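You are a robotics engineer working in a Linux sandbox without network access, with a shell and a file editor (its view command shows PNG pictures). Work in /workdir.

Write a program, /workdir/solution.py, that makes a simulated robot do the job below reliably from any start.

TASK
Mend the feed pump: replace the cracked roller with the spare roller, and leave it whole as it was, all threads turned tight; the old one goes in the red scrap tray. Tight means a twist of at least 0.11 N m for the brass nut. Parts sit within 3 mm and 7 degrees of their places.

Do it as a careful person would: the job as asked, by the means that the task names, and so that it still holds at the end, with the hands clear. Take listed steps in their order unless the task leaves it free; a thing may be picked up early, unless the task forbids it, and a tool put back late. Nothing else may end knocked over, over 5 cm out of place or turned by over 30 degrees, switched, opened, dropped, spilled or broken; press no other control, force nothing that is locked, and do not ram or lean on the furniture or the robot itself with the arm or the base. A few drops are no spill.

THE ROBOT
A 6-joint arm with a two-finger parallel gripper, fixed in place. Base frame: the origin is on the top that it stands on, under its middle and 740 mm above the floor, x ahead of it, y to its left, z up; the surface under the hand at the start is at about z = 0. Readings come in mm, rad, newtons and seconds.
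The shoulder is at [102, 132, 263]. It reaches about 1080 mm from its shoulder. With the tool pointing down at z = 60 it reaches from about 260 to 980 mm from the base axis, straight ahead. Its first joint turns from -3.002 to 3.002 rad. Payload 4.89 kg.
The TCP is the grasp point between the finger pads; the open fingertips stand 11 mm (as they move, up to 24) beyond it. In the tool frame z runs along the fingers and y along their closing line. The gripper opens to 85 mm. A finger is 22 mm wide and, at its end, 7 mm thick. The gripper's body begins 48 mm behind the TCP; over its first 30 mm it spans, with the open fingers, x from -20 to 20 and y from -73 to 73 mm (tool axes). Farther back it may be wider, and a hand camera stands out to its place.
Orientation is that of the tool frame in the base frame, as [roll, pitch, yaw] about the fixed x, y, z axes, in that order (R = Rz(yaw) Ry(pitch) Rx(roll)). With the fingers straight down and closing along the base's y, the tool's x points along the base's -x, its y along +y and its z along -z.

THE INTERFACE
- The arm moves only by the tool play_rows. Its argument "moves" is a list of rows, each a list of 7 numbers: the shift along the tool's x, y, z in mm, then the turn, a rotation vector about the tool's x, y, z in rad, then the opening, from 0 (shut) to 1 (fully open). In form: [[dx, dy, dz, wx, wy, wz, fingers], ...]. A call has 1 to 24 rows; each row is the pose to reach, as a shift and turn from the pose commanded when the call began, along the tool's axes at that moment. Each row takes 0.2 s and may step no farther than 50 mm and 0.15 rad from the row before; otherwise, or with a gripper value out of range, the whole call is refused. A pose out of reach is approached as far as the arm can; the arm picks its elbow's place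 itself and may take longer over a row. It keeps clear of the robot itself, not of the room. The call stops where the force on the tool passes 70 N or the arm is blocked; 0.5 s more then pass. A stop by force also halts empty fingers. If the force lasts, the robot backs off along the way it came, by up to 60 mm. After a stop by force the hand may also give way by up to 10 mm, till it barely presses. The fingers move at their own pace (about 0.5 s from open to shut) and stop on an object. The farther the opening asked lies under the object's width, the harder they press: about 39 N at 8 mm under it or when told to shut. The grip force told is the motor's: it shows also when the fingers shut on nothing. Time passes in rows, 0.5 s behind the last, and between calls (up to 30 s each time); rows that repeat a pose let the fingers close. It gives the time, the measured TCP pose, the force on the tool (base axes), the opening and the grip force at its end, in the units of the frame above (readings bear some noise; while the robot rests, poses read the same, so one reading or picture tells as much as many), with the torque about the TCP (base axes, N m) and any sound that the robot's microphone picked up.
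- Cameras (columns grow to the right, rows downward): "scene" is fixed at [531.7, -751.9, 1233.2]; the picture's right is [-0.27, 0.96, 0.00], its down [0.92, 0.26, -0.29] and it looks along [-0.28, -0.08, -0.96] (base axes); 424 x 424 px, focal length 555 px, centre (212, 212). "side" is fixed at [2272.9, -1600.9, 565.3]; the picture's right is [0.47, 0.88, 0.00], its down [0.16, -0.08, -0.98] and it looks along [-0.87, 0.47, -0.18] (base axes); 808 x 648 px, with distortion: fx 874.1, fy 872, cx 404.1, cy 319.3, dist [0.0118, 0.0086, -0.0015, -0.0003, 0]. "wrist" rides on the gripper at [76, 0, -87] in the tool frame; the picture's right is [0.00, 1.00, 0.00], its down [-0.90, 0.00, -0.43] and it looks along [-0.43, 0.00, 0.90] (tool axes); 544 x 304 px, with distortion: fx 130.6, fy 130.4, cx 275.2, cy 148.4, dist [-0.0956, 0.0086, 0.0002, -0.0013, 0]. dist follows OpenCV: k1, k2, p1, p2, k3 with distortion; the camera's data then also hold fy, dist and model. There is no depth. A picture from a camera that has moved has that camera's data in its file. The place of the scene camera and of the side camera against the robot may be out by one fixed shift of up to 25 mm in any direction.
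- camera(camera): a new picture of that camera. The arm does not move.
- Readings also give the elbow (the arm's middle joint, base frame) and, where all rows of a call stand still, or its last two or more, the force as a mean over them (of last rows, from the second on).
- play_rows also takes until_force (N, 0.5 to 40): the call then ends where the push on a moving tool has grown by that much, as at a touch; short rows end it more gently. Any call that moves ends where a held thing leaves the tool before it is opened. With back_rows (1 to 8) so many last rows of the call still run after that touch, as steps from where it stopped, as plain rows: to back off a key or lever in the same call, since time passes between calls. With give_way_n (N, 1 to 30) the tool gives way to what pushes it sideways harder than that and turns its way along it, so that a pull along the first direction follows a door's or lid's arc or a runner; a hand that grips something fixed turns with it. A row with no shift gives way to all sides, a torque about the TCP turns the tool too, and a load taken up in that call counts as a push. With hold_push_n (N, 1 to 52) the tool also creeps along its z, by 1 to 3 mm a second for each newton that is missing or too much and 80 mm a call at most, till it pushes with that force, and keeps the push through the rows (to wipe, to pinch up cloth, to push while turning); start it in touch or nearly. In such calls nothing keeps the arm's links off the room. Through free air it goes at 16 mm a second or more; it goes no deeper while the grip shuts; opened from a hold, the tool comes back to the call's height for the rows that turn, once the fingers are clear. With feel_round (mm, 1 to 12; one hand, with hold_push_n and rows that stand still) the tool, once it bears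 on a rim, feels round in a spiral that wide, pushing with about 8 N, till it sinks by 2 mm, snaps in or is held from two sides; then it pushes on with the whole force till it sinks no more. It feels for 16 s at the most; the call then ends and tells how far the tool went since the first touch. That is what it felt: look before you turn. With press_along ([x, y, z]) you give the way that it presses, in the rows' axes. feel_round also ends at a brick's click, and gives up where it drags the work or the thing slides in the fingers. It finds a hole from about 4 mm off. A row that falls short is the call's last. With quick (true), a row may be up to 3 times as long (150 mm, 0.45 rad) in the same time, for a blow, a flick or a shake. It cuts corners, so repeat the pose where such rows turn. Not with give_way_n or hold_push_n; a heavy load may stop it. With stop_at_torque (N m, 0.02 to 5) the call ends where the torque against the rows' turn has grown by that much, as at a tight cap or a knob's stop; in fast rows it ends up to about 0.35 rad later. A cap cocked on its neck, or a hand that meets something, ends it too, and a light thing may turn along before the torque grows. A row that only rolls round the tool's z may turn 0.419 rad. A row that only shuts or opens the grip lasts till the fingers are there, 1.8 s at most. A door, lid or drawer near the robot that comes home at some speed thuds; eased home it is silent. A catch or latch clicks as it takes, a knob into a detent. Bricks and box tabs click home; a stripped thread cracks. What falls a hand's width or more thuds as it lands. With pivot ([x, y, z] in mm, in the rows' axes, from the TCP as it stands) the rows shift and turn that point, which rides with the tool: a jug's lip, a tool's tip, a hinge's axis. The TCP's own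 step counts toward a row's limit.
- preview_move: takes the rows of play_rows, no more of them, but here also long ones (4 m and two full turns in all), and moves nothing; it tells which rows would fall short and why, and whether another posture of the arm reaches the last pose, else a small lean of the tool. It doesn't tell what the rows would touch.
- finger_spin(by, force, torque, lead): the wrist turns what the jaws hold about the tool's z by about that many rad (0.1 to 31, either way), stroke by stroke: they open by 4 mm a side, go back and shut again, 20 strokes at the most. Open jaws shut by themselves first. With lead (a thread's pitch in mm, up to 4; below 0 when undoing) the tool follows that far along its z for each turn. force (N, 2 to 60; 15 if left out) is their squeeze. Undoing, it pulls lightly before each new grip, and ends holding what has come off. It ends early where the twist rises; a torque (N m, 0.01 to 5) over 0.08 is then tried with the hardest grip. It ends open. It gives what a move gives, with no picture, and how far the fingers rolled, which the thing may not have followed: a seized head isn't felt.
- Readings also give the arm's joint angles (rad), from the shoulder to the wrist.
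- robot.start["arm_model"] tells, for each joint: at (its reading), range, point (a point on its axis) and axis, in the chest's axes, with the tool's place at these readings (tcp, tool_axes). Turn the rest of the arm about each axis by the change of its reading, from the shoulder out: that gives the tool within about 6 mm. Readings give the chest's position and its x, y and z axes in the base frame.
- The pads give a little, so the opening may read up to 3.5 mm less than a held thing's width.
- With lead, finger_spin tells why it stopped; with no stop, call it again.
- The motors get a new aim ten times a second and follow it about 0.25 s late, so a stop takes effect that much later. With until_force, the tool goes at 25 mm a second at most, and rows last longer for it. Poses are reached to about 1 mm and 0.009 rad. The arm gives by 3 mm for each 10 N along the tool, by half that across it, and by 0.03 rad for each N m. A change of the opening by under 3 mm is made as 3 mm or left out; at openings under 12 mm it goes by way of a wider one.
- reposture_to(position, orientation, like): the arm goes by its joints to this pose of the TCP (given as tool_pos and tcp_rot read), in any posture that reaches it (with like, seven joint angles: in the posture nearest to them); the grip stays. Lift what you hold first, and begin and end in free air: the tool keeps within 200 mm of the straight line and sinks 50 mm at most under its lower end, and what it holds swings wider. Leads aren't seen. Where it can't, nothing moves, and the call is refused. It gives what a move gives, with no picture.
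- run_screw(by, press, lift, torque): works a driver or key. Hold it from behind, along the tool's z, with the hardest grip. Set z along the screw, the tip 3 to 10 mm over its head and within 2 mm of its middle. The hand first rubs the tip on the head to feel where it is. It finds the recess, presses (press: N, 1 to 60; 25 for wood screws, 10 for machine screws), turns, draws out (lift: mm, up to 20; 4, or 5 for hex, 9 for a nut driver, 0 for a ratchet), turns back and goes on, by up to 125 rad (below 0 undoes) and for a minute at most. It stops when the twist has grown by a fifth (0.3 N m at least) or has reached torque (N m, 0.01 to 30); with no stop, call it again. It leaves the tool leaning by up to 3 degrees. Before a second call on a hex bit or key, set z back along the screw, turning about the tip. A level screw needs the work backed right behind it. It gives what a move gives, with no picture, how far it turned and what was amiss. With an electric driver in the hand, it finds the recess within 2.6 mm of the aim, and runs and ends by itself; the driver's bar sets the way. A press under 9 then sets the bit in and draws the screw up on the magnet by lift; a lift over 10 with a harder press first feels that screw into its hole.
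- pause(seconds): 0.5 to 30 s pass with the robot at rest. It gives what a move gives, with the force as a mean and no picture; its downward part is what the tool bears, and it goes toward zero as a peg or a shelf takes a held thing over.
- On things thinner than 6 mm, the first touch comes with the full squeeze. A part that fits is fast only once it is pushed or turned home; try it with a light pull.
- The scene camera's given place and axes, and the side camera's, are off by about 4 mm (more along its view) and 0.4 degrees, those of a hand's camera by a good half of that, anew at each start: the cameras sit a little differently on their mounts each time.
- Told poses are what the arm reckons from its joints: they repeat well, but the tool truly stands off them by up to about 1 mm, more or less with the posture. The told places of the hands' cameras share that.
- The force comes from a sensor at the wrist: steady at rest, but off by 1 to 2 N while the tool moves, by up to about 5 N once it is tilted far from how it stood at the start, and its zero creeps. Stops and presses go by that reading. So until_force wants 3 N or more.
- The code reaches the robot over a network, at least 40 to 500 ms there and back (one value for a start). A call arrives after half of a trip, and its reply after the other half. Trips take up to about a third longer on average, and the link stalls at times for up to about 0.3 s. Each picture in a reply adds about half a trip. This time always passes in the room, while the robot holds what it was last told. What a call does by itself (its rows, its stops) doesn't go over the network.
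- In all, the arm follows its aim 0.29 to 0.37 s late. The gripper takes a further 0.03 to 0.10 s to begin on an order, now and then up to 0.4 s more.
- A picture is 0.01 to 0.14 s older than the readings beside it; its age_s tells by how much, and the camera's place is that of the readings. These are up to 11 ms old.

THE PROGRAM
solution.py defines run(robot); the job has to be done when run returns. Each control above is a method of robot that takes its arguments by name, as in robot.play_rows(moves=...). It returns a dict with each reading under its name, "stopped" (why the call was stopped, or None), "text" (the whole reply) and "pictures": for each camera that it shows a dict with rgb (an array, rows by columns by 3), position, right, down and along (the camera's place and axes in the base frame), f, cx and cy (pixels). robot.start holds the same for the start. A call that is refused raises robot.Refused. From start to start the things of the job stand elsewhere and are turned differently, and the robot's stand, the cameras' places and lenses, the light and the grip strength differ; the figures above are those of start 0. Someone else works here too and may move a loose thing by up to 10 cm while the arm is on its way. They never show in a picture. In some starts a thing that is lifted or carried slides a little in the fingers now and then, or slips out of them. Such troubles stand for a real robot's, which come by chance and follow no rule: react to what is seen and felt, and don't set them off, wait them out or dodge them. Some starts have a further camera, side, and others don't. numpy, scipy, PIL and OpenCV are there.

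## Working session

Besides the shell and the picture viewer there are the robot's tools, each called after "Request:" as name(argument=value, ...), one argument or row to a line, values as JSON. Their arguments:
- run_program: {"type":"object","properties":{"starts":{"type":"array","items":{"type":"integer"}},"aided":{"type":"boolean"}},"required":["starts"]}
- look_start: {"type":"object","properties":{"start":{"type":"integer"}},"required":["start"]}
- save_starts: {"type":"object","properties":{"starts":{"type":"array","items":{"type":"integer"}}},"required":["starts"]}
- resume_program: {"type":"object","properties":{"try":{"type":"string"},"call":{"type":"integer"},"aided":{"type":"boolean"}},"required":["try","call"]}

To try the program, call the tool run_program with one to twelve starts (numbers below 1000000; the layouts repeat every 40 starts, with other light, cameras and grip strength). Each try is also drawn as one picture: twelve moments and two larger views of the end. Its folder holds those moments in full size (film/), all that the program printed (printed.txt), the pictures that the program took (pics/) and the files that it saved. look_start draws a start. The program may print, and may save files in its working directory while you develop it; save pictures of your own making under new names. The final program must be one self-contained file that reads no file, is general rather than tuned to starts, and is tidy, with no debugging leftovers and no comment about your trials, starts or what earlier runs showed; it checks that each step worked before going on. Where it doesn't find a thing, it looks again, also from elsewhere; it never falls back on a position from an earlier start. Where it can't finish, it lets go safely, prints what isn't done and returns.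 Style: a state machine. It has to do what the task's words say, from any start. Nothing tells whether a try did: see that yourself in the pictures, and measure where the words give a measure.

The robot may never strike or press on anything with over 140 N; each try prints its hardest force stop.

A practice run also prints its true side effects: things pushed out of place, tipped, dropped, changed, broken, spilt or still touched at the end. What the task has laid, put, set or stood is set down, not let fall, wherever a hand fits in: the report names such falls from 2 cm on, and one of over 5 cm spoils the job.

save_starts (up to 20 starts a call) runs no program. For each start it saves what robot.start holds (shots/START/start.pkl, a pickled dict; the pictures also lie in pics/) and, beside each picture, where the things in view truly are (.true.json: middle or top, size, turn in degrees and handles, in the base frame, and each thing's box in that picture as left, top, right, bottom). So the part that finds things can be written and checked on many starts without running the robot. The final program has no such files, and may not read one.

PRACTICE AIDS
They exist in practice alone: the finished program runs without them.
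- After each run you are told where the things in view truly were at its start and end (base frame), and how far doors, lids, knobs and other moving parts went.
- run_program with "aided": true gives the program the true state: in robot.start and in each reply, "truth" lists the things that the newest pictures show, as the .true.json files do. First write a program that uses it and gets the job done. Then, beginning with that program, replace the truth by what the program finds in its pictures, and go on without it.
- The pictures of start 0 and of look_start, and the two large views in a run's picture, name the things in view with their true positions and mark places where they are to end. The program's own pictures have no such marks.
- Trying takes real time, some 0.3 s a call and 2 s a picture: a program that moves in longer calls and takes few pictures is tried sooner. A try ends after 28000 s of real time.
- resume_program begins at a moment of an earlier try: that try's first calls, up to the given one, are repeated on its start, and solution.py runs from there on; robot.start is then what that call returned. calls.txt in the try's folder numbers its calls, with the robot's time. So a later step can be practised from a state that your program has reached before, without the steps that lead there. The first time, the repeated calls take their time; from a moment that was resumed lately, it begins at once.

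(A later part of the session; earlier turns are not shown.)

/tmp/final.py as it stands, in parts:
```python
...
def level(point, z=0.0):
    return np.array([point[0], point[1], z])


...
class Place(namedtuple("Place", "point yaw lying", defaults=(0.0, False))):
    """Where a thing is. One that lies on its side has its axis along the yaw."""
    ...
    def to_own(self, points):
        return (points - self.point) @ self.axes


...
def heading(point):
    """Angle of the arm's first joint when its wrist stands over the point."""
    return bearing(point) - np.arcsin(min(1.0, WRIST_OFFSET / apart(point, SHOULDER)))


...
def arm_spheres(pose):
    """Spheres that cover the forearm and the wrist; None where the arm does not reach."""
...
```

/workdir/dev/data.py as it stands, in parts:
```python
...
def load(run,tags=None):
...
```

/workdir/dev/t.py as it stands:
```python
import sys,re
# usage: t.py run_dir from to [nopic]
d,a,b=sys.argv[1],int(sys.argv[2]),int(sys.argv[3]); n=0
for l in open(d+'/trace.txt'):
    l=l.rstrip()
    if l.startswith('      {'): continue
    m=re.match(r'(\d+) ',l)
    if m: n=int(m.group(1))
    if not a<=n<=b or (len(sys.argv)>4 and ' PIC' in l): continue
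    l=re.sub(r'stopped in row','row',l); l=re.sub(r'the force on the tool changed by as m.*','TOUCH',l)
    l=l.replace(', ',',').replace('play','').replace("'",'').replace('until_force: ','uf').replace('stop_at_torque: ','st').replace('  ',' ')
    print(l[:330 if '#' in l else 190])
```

Request:
run_program(
  starts=[14,17,35,5,6,9,11,12],
  aided=true,
)

```text
start 14: the program ran to its end; ended at 417 s after 212 calls; force stops 0; side effects: fp worn was dropped, not set down; picture: runs/014_start14/film.png
truly, at the start (base frame, mm): spare roller middle [345.0, -754.0, 10.0], turned -70.0 degrees; pump roller middle [185.0, -749.0, 77.0], turned 0.0 degrees; pump roller middle [145.0, -749.0, 77.0], turned 0.0 degrees; roller retainer middle [165.0, -766.0, 95.0], turned 0.0 degrees; brass nut middle [165.0, -760.0, 110.0], turned 0.0 degrees; pump cover middle [165.0, -760.0, 98.0], turned 0.0 degrees; cracked roller middle [165.0, -783.0, 77.0], turned 0.0 degrees; red scrap tray inside top [435.0, -765.0, 4.0], turned 0.0 degrees; pump leaflet middle [-131.0, -588.0, 133.0], turned -1.0 degrees; air sparger middle [26.0, -415.0, 71.0], turned 180.0 degrees; acidity probe middle [-21.0, -414.0, 61.0], turned 180.0 degrees; oxygen probe middle [-69.0, -414.0, 61.0], turned 180.0 degrees; harvest tube middle [3.0, -366.0, 63.0], turned -180.0 degrees; temperature probe middle [-117.0, -414.0, 61.0], turned 180.0 degrees; stirrer shaft middle [-45.0, -366.0, 72.0], turned -180.0 degrees; feed pump middle [165.0, -766.0, 57.0], turned 0.0 degrees
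truly, at the end (base frame, mm): spare roller middle [345.0, -754.0, 10.0], turned -70.0 degrees; pump roller middle [185.0, -748.0, 77.0], turned 0.0 degrees; pump roller middle [145.0, -748.0, 77.0], turned 0.0 degrees; roller retainer middle [81.0, -884.0, 8.0], turned 0.0 degrees; brass nut middle [22.0, -798.0, 7.0], turned 83.0 degrees; pump cover middle [-139.0, -794.0, 43.0], turned 0.0 degrees; cracked roller middle [365.0, -798.0, 9.0], turned -92.0 degrees; red scrap tray inside top [435.0, -765.0, 4.0], turned 0.0 degrees; scrap tray middle [435.0, -765.0, 11.0], turned 0.0 degrees; feed pump middle [165.0, -766.0, 57.0], turned 0.0 degrees; fermenter leaflet middle [330.0, -564.0, 133.0], turned 180.0 degrees; rotor leaflet middle [696.0, -620.0, 133.0], turned 90.0 degrees
Could not take the cover off: the cover was lost (the held thing left the tool)
Could not put the cracked roller in the scrap tray: the arm stopped on its way (the held thing left the tool)
Could not put the cracked roller in the scrap tray: there is no room for the arm
Could not put the cracked roller in the scrap tray: there is no room for the arm
Could not put the cracked roller in the scrap tray: there is no room for the arm
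Could not put the cracked roller in the scrap tray: there is no room for the arm
Not done: put the cracked roller in the scrap tray; fit the spare roller; put the retainer back; screw the brass nut on tight; press the cover home; take the hand clear

start 17: the program ran to its end; ended at 321 s after 180 calls; force stops 0; side effects: none; picture: runs/014_start17/film.png
truly, at the start (base frame, mm): spare roller middle [223.0, -761.0, 10.0], turned -35.0 degrees; pump roller middle [135.0, -749.0, 77.0], turned 0.0 degrees; pump roller middle [95.0, -749.0, 77.0], turned 0.0 degrees; roller retainer middle [115.0, -766.0, 95.0], turned 0.0 degrees; brass nut middle [115.0, -760.0, 110.0], turned 0.0 degrees; pump cover middle [115.0, -760.0, 98.0], turned 0.0 degrees; cracked roller middle [115.0, -783.0, 77.0], turned 0.0 degrees; red scrap tray inside top [385.0, -765.0, 4.0], turned 0.0 degrees; pump leaflet middle [-168.0, -576.0, 133.0], turned 1.0 degrees; air sparger middle [-24.0, -415.0, 71.0], turned 180.0 degrees; acidity probe middle [-71.0, -414.0, 61.0], turned 180.0 degrees; oxygen probe middle [-119.0, -414.0, 61.0], turned 180.0 degrees; harvest tube middle [-47.0, -366.0, 63.0], turned -180.0 degrees; temperature probe middle [-167.0, -414.0, 61.0], turned 180.0 degrees; feed pump middle [115.0, -766.0, 57.0], turned 0.0 degrees; stirrer shaft middle [-95.0, -366.0, 72.0], turned -180.0 degrees
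truly, at the end (base frame, mm): spare roller middle [223.0, -761.0, 10.0], turned -35.0 degrees; pump roller middle [135.0, -748.0, 77.0], turned 0.0 degrees; pump roller middle [95.0, -748.0, 77.0], turned 0.0 degrees; roller retainer middle [79.0, -800.0, 68.0], turned 11.0 degrees; brass nut middle [-26.0, -796.0, 7.0], turned 84.0 degrees; pump cover middle [-186.0, -797.0, 43.0], turned 0.0 degrees; cracked roller middle [115.0, -783.0, 77.0], turned 0.0 degrees; red scrap tray inside top [385.0, -765.0, 4.0], turned 0.0 degrees; feed pump middle [115.0, -766.0, 57.0], turned 0.0 degrees; scrap tray middle [385.0, -765.0, 11.0], turned 0.0 degrees; fermenter leaflet middle [280.0, -564.0, 133.0], turned 180.0 degrees; pump leaflet middle [-168.0, -576.0, 133.0], turned 1.0 degrees
Could not lift the retainer off: the arm stopped on its way (the held thing left the tool)
Could not free the hand and look round again: the retainer is not to be seen
Could not free the hand and look round again: the retainer is not to be seen
Could not free the hand and look round again: the retainer is not to be seen
Could not free the hand and look round again: the retainer is not to be seen
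Not done: lift the retainer off; put the cracked roller in the scrap tray; fit the spare roller; put the retainer back; screw the brass nut on tight; press the cover home; take the hand clear

start 35: the program ran to its end; ended at 782 s after 381 calls; force stops 0; side effects: none; picture: runs/014_start35/film.png
truly, at the start (base frame, mm): spare roller middle [614.0, -412.0, 10.0], turned 82.0 degrees; pump roller middle [731.0, -328.0, 77.0], turned 45.0 degrees; pump roller middle [703.0, -356.0, 77.0], turned 45.0 degrees; roller retainer middle [729.0, -354.0, 95.0], turned 45.0 degrees; brass nut middle [725.0, -350.0, 110.0], turned 45.0 degrees; pump cover middle [725.0, -350.0, 98.0], turned 45.0 degrees; cracked roller middle [741.0, -366.0, 77.0], turned 45.0 degrees; red scrap tray inside top [919.0, -163.0, 4.0], turned 45.0 degrees; fermenter leaflet middle [703.0, -95.0, 133.0], turned -135.0 degrees; air sparger middle [383.0, -205.0, 71.0], turned -135.0 degrees; feed pump middle [729.0, -354.0, 57.0], turned 45.0 degrees; harvest tube middle [332.0, -186.0, 63.0], turned -135.0 degrees; acidity probe middle [349.0, -237.0, 61.0], turned -135.0 degrees; fermenter vessel middle [392.0, -32.0, 68.0], turned -135.0 degrees; pump leaflet middle [395.0, -411.0, 133.0], turned 45.0 degrees; oxygen probe middle [315.0, -271.0, 61.0], turned -135.0 degrees
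truly, at the end (base frame, mm): spare roller middle [741.0, -366.0, 77.0], turned 113.0 degrees; pump roller middle [731.0, -328.0, 77.0], turned 45.0 degrees; pump roller middle [703.0, -356.0, 77.0], turned 45.0 degrees; roller retainer middle [719.0, -351.0, 95.0], turned -74.0 degrees; brass nut middle [725.0, -350.0, 110.0], turned 102.0 degrees; pump cover middle [725.0, -350.0, 98.0], turned 46.0 degrees; cracked roller middle [922.0, -181.0, 14.0], turned 45.0 degrees; red scrap tray inside top [919.0, -163.0, 4.0], turned 45.0 degrees; feed pump middle [729.0, -354.0, 57.0], turned 45.0 degrees; fermenter leaflet middle [703.0, -95.0, 133.0], turned -135.0 degrees; scrap tray middle [919.0, -163.0, 11.0], turned 45.0 degrees; pump leaflet middle [395.0, -411.0, 133.0], turned 45.0 degrees
Could not unscrew the brass nut: the arm stopped on its way (the held thing left the tool)
Could not put the retainer back: the arm stopped on its way (the held thing left the tool)
Could not put the retainer back: the arm stopped on its way (the held thing left the tool)
Could not put the retainer back: the arm stopped on its way (the held thing left the tool)
The pump is mended.

start 5: the program ran to its end; ended at 582 s after 308 calls; force stops 0; side effects: none; picture: runs/014_start5/film.png
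truly, at the start (base frame, mm): spare roller middle [100.0, -885.0, 10.0], turned 31.0 degrees; pump roller middle [185.0, -749.0, 77.0], turned 0.0 degrees; roller retainer middle [165.0, -766.0, 95.0], turned 0.0 degrees; brass nut middle [165.0, -760.0, 110.0], turned 0.0 degrees; pump cover middle [165.0, -760.0, 98.0], turned 0.0 degrees; cracked roller middle [165.0, -783.0, 77.0], turned 0.0 degrees; red scrap tray inside top [435.0, -765.0, 4.0], turned 0.0 degrees; thumb nut middle [397.0, -200.0, 8.0], turned 180.0 degrees
truly, at the end (base frame, mm): spare roller middle [165.0, -783.0, 77.0], turned 30.0 degrees; pump roller middle [185.0, -749.0, 77.0], turned 0.0 degrees; roller retainer middle [166.0, -766.0, 95.0], turned 0.0 degrees; brass nut middle [165.0, -760.0, 110.0], turned 79.0 degrees; pump cover middle [165.0, -760.0, 98.0], turned 0.0 degrees; cracked roller middle [425.0, -780.0, 14.0], turned -1.0 degrees; red scrap tray inside top [435.0, -765.0, 4.0], turned 0.0 degrees; feed pump middle [165.0, -766.0, 57.0], turned 0.0 degrees; fermenter leaflet middle [330.0, -564.0, 133.0], turned 180.0 degrees; scrap tray middle [435.0, -765.0, 11.0], turned 0.0 degrees; pump leaflet middle [-114.0, -560.0, 133.0], turned -2.0 degrees
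Could not take the cover off: the cover was lost (the held thing left the tool)
The pump is mended.

start 6: the program ran to its end; ended at 603 s after 307 calls; force stops 0; side effects: none; picture: runs/014_start6/film.png
truly, at the start (base frame, mm): spare roller middle [527.0, -645.0, 10.0], turned -78.0 degrees; pump roller middle [625.0, -434.0, 77.0], turned 45.0 degrees; pump roller middle [596.0, -462.0, 77.0], turned 45.0 degrees; roller retainer middle [623.0, -460.0, 95.0], turned 45.0 degrees; brass nut middle [619.0, -456.0, 110.0], turned 45.0 degrees; pump cover middle [619.0, -456.0, 98.0], turned 45.0 degrees; cracked roller middle [635.0, -472.0, 77.0], turned 45.0 degrees; red scrap tray inside top [813.0, -269.0, 4.0], turned 45.0 degrees; fermenter leaflet middle [597.0, -201.0, 133.0], turned -135.0 degrees; air sparger middle [277.0, -311.0, 71.0], turned -135.0 degrees; fermenter vessel middle [286.0, -138.0, 68.0], turned -135.0 degrees; harvest tube middle [225.0, -292.0, 63.0], turned -135.0 degrees; acidity probe middle [242.0, -343.0, 61.0], turned -135.0 degrees; head plate middle [537.0, 49.0, 16.0], turned -135.0 degrees; impeller middle [238.0, -5.0, 9.0], turned -135.0 degrees; stirrer shaft middle [192.0, -326.0, 72.0], turned -135.0 degrees
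truly, at the end (base frame, mm): spare roller middle [635.0, -472.0, 77.0], turned -92.0 degrees; pump roller middle [625.0, -434.0, 77.0], turned 45.0 degrees; pump roller middle [597.0, -462.0, 77.0], turned 45.0 degrees; roller retainer middle [623.0, -460.0, 95.0], turned 45.0 degrees; brass nut middle [619.0, -456.0, 110.0], turned 128.0 degrees; pump cover middle [619.0, -456.0, 98.0], turned 43.0 degrees; cracked roller middle [814.0, -286.0, 14.0], turned 45.0 degrees; red scrap tray inside top [813.0, -269.0, 4.0], turned 45.0 degrees; feed pump middle [623.0, -460.0, 57.0], turned 45.0 degrees; fermenter leaflet middle [597.0, -201.0, 133.0], turned -135.0 degrees; scrap tray middle [813.0, -269.0, 11.0], turned 45.0 degrees; pump leaflet middle [280.0, -525.0, 133.0], turned 41.0 degrees
Could not lift the retainer off: the arm stopped on its way (the held thing left the tool)
Could not put the cracked roller in the scrap tray: the arm stopped on its way (the held thing left the tool)
Could not put the retainer back: the arm stopped on its way (the held thing left the tool)
The pump is mended.

start 9: the program ran to its end; ended at 522 s after 353 calls; force stops 0; side effects: none; picture: runs/014_start9/film.png
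truly, at the start (base frame, mm): spare roller middle [116.0, -835.0, 10.0], turned 58.0 degrees; pump roller middle [235.0, -749.0, 77.0], turned 0.0 degrees; pump roller middle [195.0, -749.0, 77.0], turned 0.0 degrees; roller retainer middle [215.0, -766.0, 95.0], turned 0.0 degrees; brass nut middle [215.0, -760.0, 110.0], turned 0.0 degrees; pump cover middle [215.0, -760.0, 98.0], turned 0.0 degrees; cracked roller middle [215.0, -783.0, 77.0], turned 0.0 degrees; red scrap tray inside top [485.0, -765.0, 4.0], turned 0.0 degrees; fermenter leaflet middle [380.0, -564.0, 133.0], turned 180.0 degrees; head plate middle [515.0, -345.0, 16.0], turned 180.0 degrees; fermenter vessel middle [205.0, -300.0, 68.0], turned -180.0 degrees; air sparger middle [76.0, -415.0, 71.0], turned 180.0 degrees; thumb nut middle [447.0, -200.0, 8.0], turned 180.0 degrees; harvest tube middle [53.0, -366.0, 63.0], turned -180.0 degrees; feed pump middle [215.0, -766.0, 57.0], turned 0.0 degrees; scrap tray middle [485.0, -765.0, 11.0], turned 0.0 degrees
truly, at the end (base frame, mm): spare roller middle [136.0, -795.0, 9.0], turned -178.0 degrees; pump roller middle [235.0, -749.0, 77.0], turned 0.0 degrees; pump roller middle [195.0, -748.0, 77.0], turned 0.0 degrees; roller retainer middle [73.0, -903.0, 8.0], turned 0.0 degrees; brass nut middle [73.0, -798.0, 7.0], turned 87.0 degrees; pump cover middle [-87.0, -798.0, 43.0], turned 0.0 degrees; cracked roller middle [473.0, -781.0, 14.0], turned -4.0 degrees; red scrap tray inside top [485.0, -765.0, 4.0], turned 0.0 degrees; pump leaflet middle [-65.0, -577.0, 133.0], turned 1.0 degrees; feed pump middle [215.0, -766.0, 57.0], turned 0.0 degrees
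Could not lift the retainer off: the retainer was lost (the held thing left the tool)
Could not lift the retainer off: the arm stopped on its way (the held thing left the tool)
Could not put the cracked roller in the scrap tray: the arm stopped on its way (the held thing left the tool)
Could not fit the spare roller: the arm stopped on its way (the held thing left the tool)
Could not free the hand and look round again: the arm stopped on its way (stopped in row 12: the arm was blocked; the commanded pose is now the measured one)
Could not free the hand and look round again: the spare roller is not to be seen
Could not free the hand and look round again: the spare roller is not to be seen
Could not free the hand and look round again: the arm stopped on its way (stopped in row 12: the arm was blocked; the commanded pose is now the measured one)
Could not let go safely: the arm stopped on its way (stopped in row 2: the arm was blocked; the commanded pose is now the measured one)
Not done: fit the spare roller; put the retainer back; screw the brass nut on tight; press the cover home; take the hand clear

start 11: the program ran to its end; ended at 336 s after 202 calls; force stops 0; side effects: fp worn was dropped, not set down; picture: runs/014_start11/film.png
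truly, at the start (base frame, mm): spare roller middle [100.0, -896.0, 10.0], turned 149.0 degrees; pump roller middle [185.0, -749.0, 77.0], turned 0.0 degrees; pump roller middle [145.0, -749.0, 77.0], turned 0.0 degrees; roller retainer middle [165.0, -766.0, 95.0], turned 0.0 degrees; brass nut middle [165.0, -760.0, 110.0], turned 0.0 degrees; pump cover middle [165.0, -760.0, 98.0], turned 0.0 degrees; cracked roller middle [165.0, -783.0, 77.0], turned 0.0 degrees; red scrap tray inside top [435.0, -765.0, 4.0], turned 0.0 degrees; pump leaflet middle [-137.0, -593.0, 133.0], turned 3.0 degrees
truly, at the end (base frame, mm): spare roller middle [100.0, -896.0, 10.0], turned 149.0 degrees; pump roller middle [185.0, -748.0, 77.0], turned 0.0 degrees; pump roller middle [145.0, -749.0, 77.0], turned 0.0 degrees; roller retainer middle [19.0, -902.0, 8.0], turned 1.0 degrees; brass nut middle [19.0, -794.0, 7.0], turned 87.0 degrees; pump cover middle [-121.0, -794.0, 43.0], turned 0.0 degrees; cracked roller middle [223.0, -787.0, 65.0], turned 0.0 degrees; red scrap tray inside top [435.0, -765.0, 4.0], turned 0.0 degrees; pump leaflet middle [-137.0, -593.0, 133.0], turned 3.0 degrees; feed pump middle [165.0, -766.0, 57.0], turned 0.0 degrees; acidity probe middle [-21.0, -414.0, 61.0], turned 180.0 degrees; exhaust condenser middle [-93.0, -366.0, 54.0], turned -180.0 degrees; probe holder middle [-45.0, -390.0, 18.0], turned -180.0 degrees
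Could not lift the retainer off: the arm stopped on its way (the held thing left the tool)
Could not put the cracked roller in the scrap tray: the arm stopped on its way (the held thing left the tool)
Could not free the hand and look round again: the arm stopped on its way (stopped in row 13: the arm was blocked (forearm on something outside); the commanded pose is now the measured one)
Could not free the hand and look round again: the arm stopped on its way (stopped in row 13: the arm was blocked (forearm on something outside); the commanded pose is now the measured one)
Could not free the hand and look round again: the arm stopped on its way (stopped in row 13: the arm was blocked (forearm on something outside); the commanded pose is now the measured one)
Could not free the hand and look round again: the arm stopped on its way (stopped in row 13: the arm was blocked (forearm on something outside); the commanded pose is now the measured one)
Not done: put the cracked roller in the scrap tray; fit the spare roller; put the retainer back; screw the brass nut on tight; press the cover home; take the hand clear

start 12: the program ran to its end; ended at 250 s after 166 calls; force stops 0; side effects: fp cover on the floor; picture: runs/014_start12/film.png
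truly, at the start (base frame, mm): spare roller middle [527.0, -608.0, 10.0], turned 114.0 degrees; pump roller middle [660.0, -399.0, 77.0], turned 45.0 degrees; pump roller middle [632.0, -427.0, 77.0], turned 45.0 degrees; roller retainer middle [658.0, -425.0, 95.0], turned 45.0 degrees; brass nut middle [654.0, -421.0, 110.0], turned 45.0 degrees; pump cover middle [654.0, -421.0, 98.0], turned 45.0 degrees; cracked roller middle [670.0, -437.0, 77.0], turned 45.0 degrees; red scrap tray inside top [849.0, -233.0, 4.0], turned 45.0 degrees; air sparger middle [312.0, -275.0, 71.0], turned -135.0 degrees; harvest tube middle [261.0, -257.0, 63.0], turned -135.0 degrees; acidity probe middle [278.0, -308.0, 61.0], turned -135.0 degrees; oxygen probe middle [244.0, -342.0, 61.0], turned -135.0 degrees; stirrer shaft middle [227.0, -291.0, 72.0], turned -135.0 degrees; fermenter leaflet middle [632.0, -165.0, 133.0], turned -135.0 degrees; temperature probe middle [210.0, -375.0, 61.0], turned -135.0 degrees; pump leaflet middle [325.0, -510.0, 133.0], turned 42.0 degrees
truly, at the end (base frame, mm): spare roller middle [527.0, -608.0, 10.0], turned 114.0 degrees; pump roller middle [660.0, -399.0, 77.0], turned 45.0 degrees; pump roller middle [632.0, -427.0, 77.0], turned 45.0 degrees; roller retainer middle [658.0, -425.0, 95.0], turned 45.0 degrees; brass nut middle [654.0, -421.0, 110.0], turned 45.0 degrees; pump cover middle [661.0, -1055.0, -689.0], turned -104.0 degrees; cracked roller middle [670.0, -437.0, 77.0], turned 45.0 degrees; red scrap tray inside top [849.0, -233.0, 4.0], turned 45.0 degrees; pump leaflet middle [325.0, -510.0, 133.0], turned 42.0 degrees; feed pump middle [658.0, -425.0, 57.0], turned 45.0 degrees; temperature probe middle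 [210.0, -375.0, 61.0], turned -135.0 degrees; oxygen probe middle [244.0, -342.0, 61.0], turned -135.0 degrees; acidity probe middle [278.0, -308.0, 61.0], turned -135.0 degrees
Could not take the cover off: the cover was lost (the held thing left the tool)
Could not take the cover off: the arm stopped on its way (the held thing left the tool)
Could not free the hand and look round again: the cover is not to be seen
Could not free the hand and look round again: the cover is not to be seen
Could not free the hand and look round again: the cover is not to be seen
Not done: take the cover off; unscrew the brass nut; lift the retainer off; put the cracked roller in the scrap tray; fit the spare roller; put the retainer back; screw the brass nut on tight; press the cover home; take the hand clear
```

```bash
cd /workdir; python3 dev/d.py 014 | cut -c1-200; python3 dev/r.py 014 | grep calls | cut -c40-; for s in 9 11; do n=$(grep "blocked" runs/014_start$s/trace.txt | head -1 | cut -d' ' -f1); python3 dev/t.py runs/014_start$s $((n-7)) $((n+2)) x | cut -c1-150; done
```

```text
5 The pump is mended. 
   39 cover [0, -2, 158] -> [0, 0, 99] t0
6 The pump is mended. 
   129 retai [123, -52, 103] -> [121, -74, 8] t0 
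   154 crack [232, -69, 129] -> [216, -76, 10] t0 
   225 retai [2, 2, 140] -> [0, -6, 95] t0
9 Not done: fit the spare roller; put the  
   128 retai [2, 0, 125] -> [0, -6, 95] t0 
   151 retai [-160, -140, 28] -> [-142, -143, 8] t0 
   176 crack [2, -24, 130] -> [0, -23, 77] t0 
   223 spare [-7, -29, 142] -> [-79, -35, 9] t90 [the arm stopped on its way (stopped in row 12: the] [the spare roller is not to be seen] [the arm stopped on its way (stopped in row 12: the] [the arm
11 Not done: put the cracked roller in the  
   127 retai [-12, -35, 140] -> [0, -6, 95] t0 
   172 crack [102, -33, 137] -> [58, -27, 65] t0 [the arm stopped on its way (stopped in row 13: the]
12 Not done: take the cover off; unscrew th 
   37 cover [1, 3, 152] -> [0, 0, 99] t0 
   56 cover [-60, -113, 210] -> [-438, -451, -689] t90 [the cover is not to be seen]
14 Not done: put the cracked roller in the  
   39 cover [3, -2, 150] -> [0, 0, 99] t0 
   170 crack [174, -38, 132] -> [200, -38, 9] t90 [there is no room for the arm]
17 Not done: lift the retainer off; put the 
   130 retai [-42, -66, 140] -> [-36, -40, 68] t21 [the retainer is not to be seen]
35 The pump is mended. 
   107 brass [2, -6, 143] -> [0, 0, 116] t0 
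   226 retai [-80, -120, 78] -> [-81, -121, 8] t0 
   249 retai [-52, -82, 94] -> [-83, -98, 8] t0 
   272 retai [-73, -103, 66] -> [-89, -83, 8] t0


t the retainer back; screw calls 353
n the scrap tray; fit the  calls 202
rew the brass nut; lift th calls 166
n the scrap tray; fit the  calls 212
ut the cracked roller in t calls 180

248 4 t376 p[459.1,-779.5,96.3] F[0.3,-0.5,-0.3] Tz0.02 w28.8 J0.319 T0.01
  # M searchU spare_roller e0.03 c0.00 d[-9.5,6.1,0.0] err [312.8,-119.1,1.0]
  # M searchL spare_roller e0.03 c0.00 d[-5.2,-5.2,0.0] err [317.0,-130.4,0.0]
250 2 t378 p[533.3,-765.4,96.4] F[0.0,-0.4,-0.4] Tz0.01 w28.8 J0.405 T0.01
  # M searchU spare_roller e0.29 c0.00 d[-9.6,10.0,0.0] err [387.2,-1.6,1.0]
  # M searchL spare_roller e0.40 c0.07 d[9.5,3.3,0.0] err [406.3,-8.3,0.0]
252 9 t381 p[213.7,-778.6,199.8] F[0.6,-0.5,-0.4] Tz0.0 w28.8 J0.024 T0.01
253 1 t382 p[213.6,-778.6,199.7] F[0.57,-0.67,-0.74] Tz0.01 w28.8 J0.024 T0.01
254 12 t385 p[-182.3,-829.0,125.3] F[0.0,-0.5,-0.3] Tz-0.01 w28.8 J-0.447 T0.01 row 12: the arm was blocked; the commanded pose is now the measured on
  # TROUBLE the arm stopped on its way (row 12: the arm was blocked; the commanded pose is now the measured one)
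  # STATE recover
255 12 t389 p[211.7,-818.7,340.6] F[0.1,-0.5,-0.6] Tz0.01 w28.8 J0.028 T0.00
173 2 t284 p[281.3,-791.1,159.2] F[0.14,0.33,0.69] Tz-0.01 w28.9 J0.113 T0.00
174 6 t286 p[159.2,-816.8,340.6] F[0.7,0.6,0.6] Tz-0.01 w28.9 J-0.037 T0.00
176 6 t289 p[161.8,-834.1,121.9] F[0.3,0.1,0.4] Tz0.0 w28.9 J-0.031 T0.00
  # M in_seat cracked_roller e0.14 c0.00 d[-5.5,5.6,0.0] err [-66.1,12.0,12.0]
  # > search cracked roller
178 6 t291 p[159.9,-816.8,340.1] F[0.2,0.5,0.0] Tz0.01 w28.9 J-0.035 T0.00
180 13 t294 p[-248.5,-769.1,112.9] F[-0.6,0.1,0.5] Tz0.0 w28.9 J-0.543 T0.01 row 13: the arm was blocked (forearm on something outside); the commanded
  # TROUBLE the arm stopped on its way (row 13: the arm was blocked (forearm on something outside); the commanded pose is now the measured one)
  # STATE recover
181 12 t298 p[158.5,-816.1,341.0] F[0.3,0.2,-0.2] Tz0.01 w28.9 J-0.033 T0.00
```

```bash
cd /workdir; python3 - <<'E'
import json,numpy as np
exec(open('/tmp/final.py').read())
np.set_printoptions(suppress=True,precision=0)
for s,p,J in ((9,[-182.3,-829.0,125.3],-0.447),(11,[-248.5,-769.1,112.9],-0.543)):
    T={x['name']:x for x in json.load(open(f'shots/{s}/pics/000_scene.true.json'))['things']}
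    F=Place(level(T['pump cover']['centre']),np.radians(T['pump cover']['yaw']))
    pose=np.array([*p,heading(p)+np.pi-J,0]); a=F.to_own(arm_spheres(pose)[:,:3]); print(s,F.to_own(np.array(p)),a[[0,15,16,21,22,26]], T.get('pump leaflet'))
E
grep "blocked" runs/014_start9/trace.txt runs/014_start11/trace.txt | cut -c1-130 | grep -v TROU; python3 - <<'E'
import cv2,numpy as np
a=cv2.imread('/workdir/runs/014_start11/film/'+sorted(__import__('os').listdir('/workdir/runs/014_start11/film'))[-2]); b=cv2.imread('/workdir/shots/11/pics/000_scene.png')
import glob
c=cv2.imread(sorted(glob.glob('/workdir/runs/014_start11/pics/*wrist.png'))[2])
print(a.shape,b.shape,c.shape)
H=424; r=lambda i:cv2.resize(i,None,fx=H/i.shape[0],fy=H/i.shape[0])
cv2.imwrite('/tmp/a.png',np.hstack([r(a),r(c)]))
E
```

```text
9 [-397.  -69.  125.] [[-308.  419.  465.]
 [-470.   76.  367.]
 [-488.   84.  367.]
 [-337.   13.  367.]
 [-346.   40.  367.]
 [-397.  -69.  367.]] None
11 [-414.   -9.  113.] [[-282.  454.  499.]
 [-470.  142.  355.]
 [-488.  153.  355.]
 [-345.   66.  355.]
 [-351.   94.  355.]
 [-414.   -9.  355.]] {'name': 'pump leaflet', 'centre': [-137.0, -593.0, 133.0], 'size': [420.0, 193.0, 265.0], 'yaw': 3.0, 'tilt': 0, 'foot_top_z': [0.0, 265.0], 'box': [140, 47, 305, 217]}
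runs/014_start9/trace.txt:254 play12  t385 p[-182.3, -829.0, 125.3] F[0.0, -0.5, -0.3] Tz-0.01 w28.8 J-0.447 T0.01  stopped in row
runs/014_start9/trace.txt:352 play12  t521 p[-184.1, -828.7, 128.0] F[-0.5, 0.3, -0.6] Tz0.0 w28.8 J-0.443 T0.01  stopped in row 1
runs/014_start9/trace.txt:353 play2  t522 p[-183.9, -828.1, 136.0] F[-0.1, -0.3, 0.4] Tz0.01 w28.8 J-0.442 T0.00  stopped in row 2
runs/014_start11/trace.txt:180 play13  t294 p[-248.5, -769.1, 112.9] F[-0.6, 0.1, 0.5] Tz0.0 w28.9 J-0.543 T0.01  stopped in row 1
runs/014_start11/trace.txt:187 play13  t307 p[-235.5, -766.0, 112.5] F[-0.3, 0.9, 0.7] Tz-0.01 w28.9 J-0.529 T0.00  stopped in row
runs/014_start11/trace.txt:194 play13  t320 p[-235.0, -768.0, 111.5] F[0.2, 0.9, 0.4] Tz0.0 w28.9 J-0.532 T0.01  stopped in row 13
runs/014_start11/trace.txt:201 play13  t334 p[-235.8, -766.5, 111.1] F[-0.4, 0.3, 1.1] Tz0.01 w28.9 J-0.529 T0.01  stopped in row 
(400, 640, 3) (424, 424, 3) (304, 544, 3)
```

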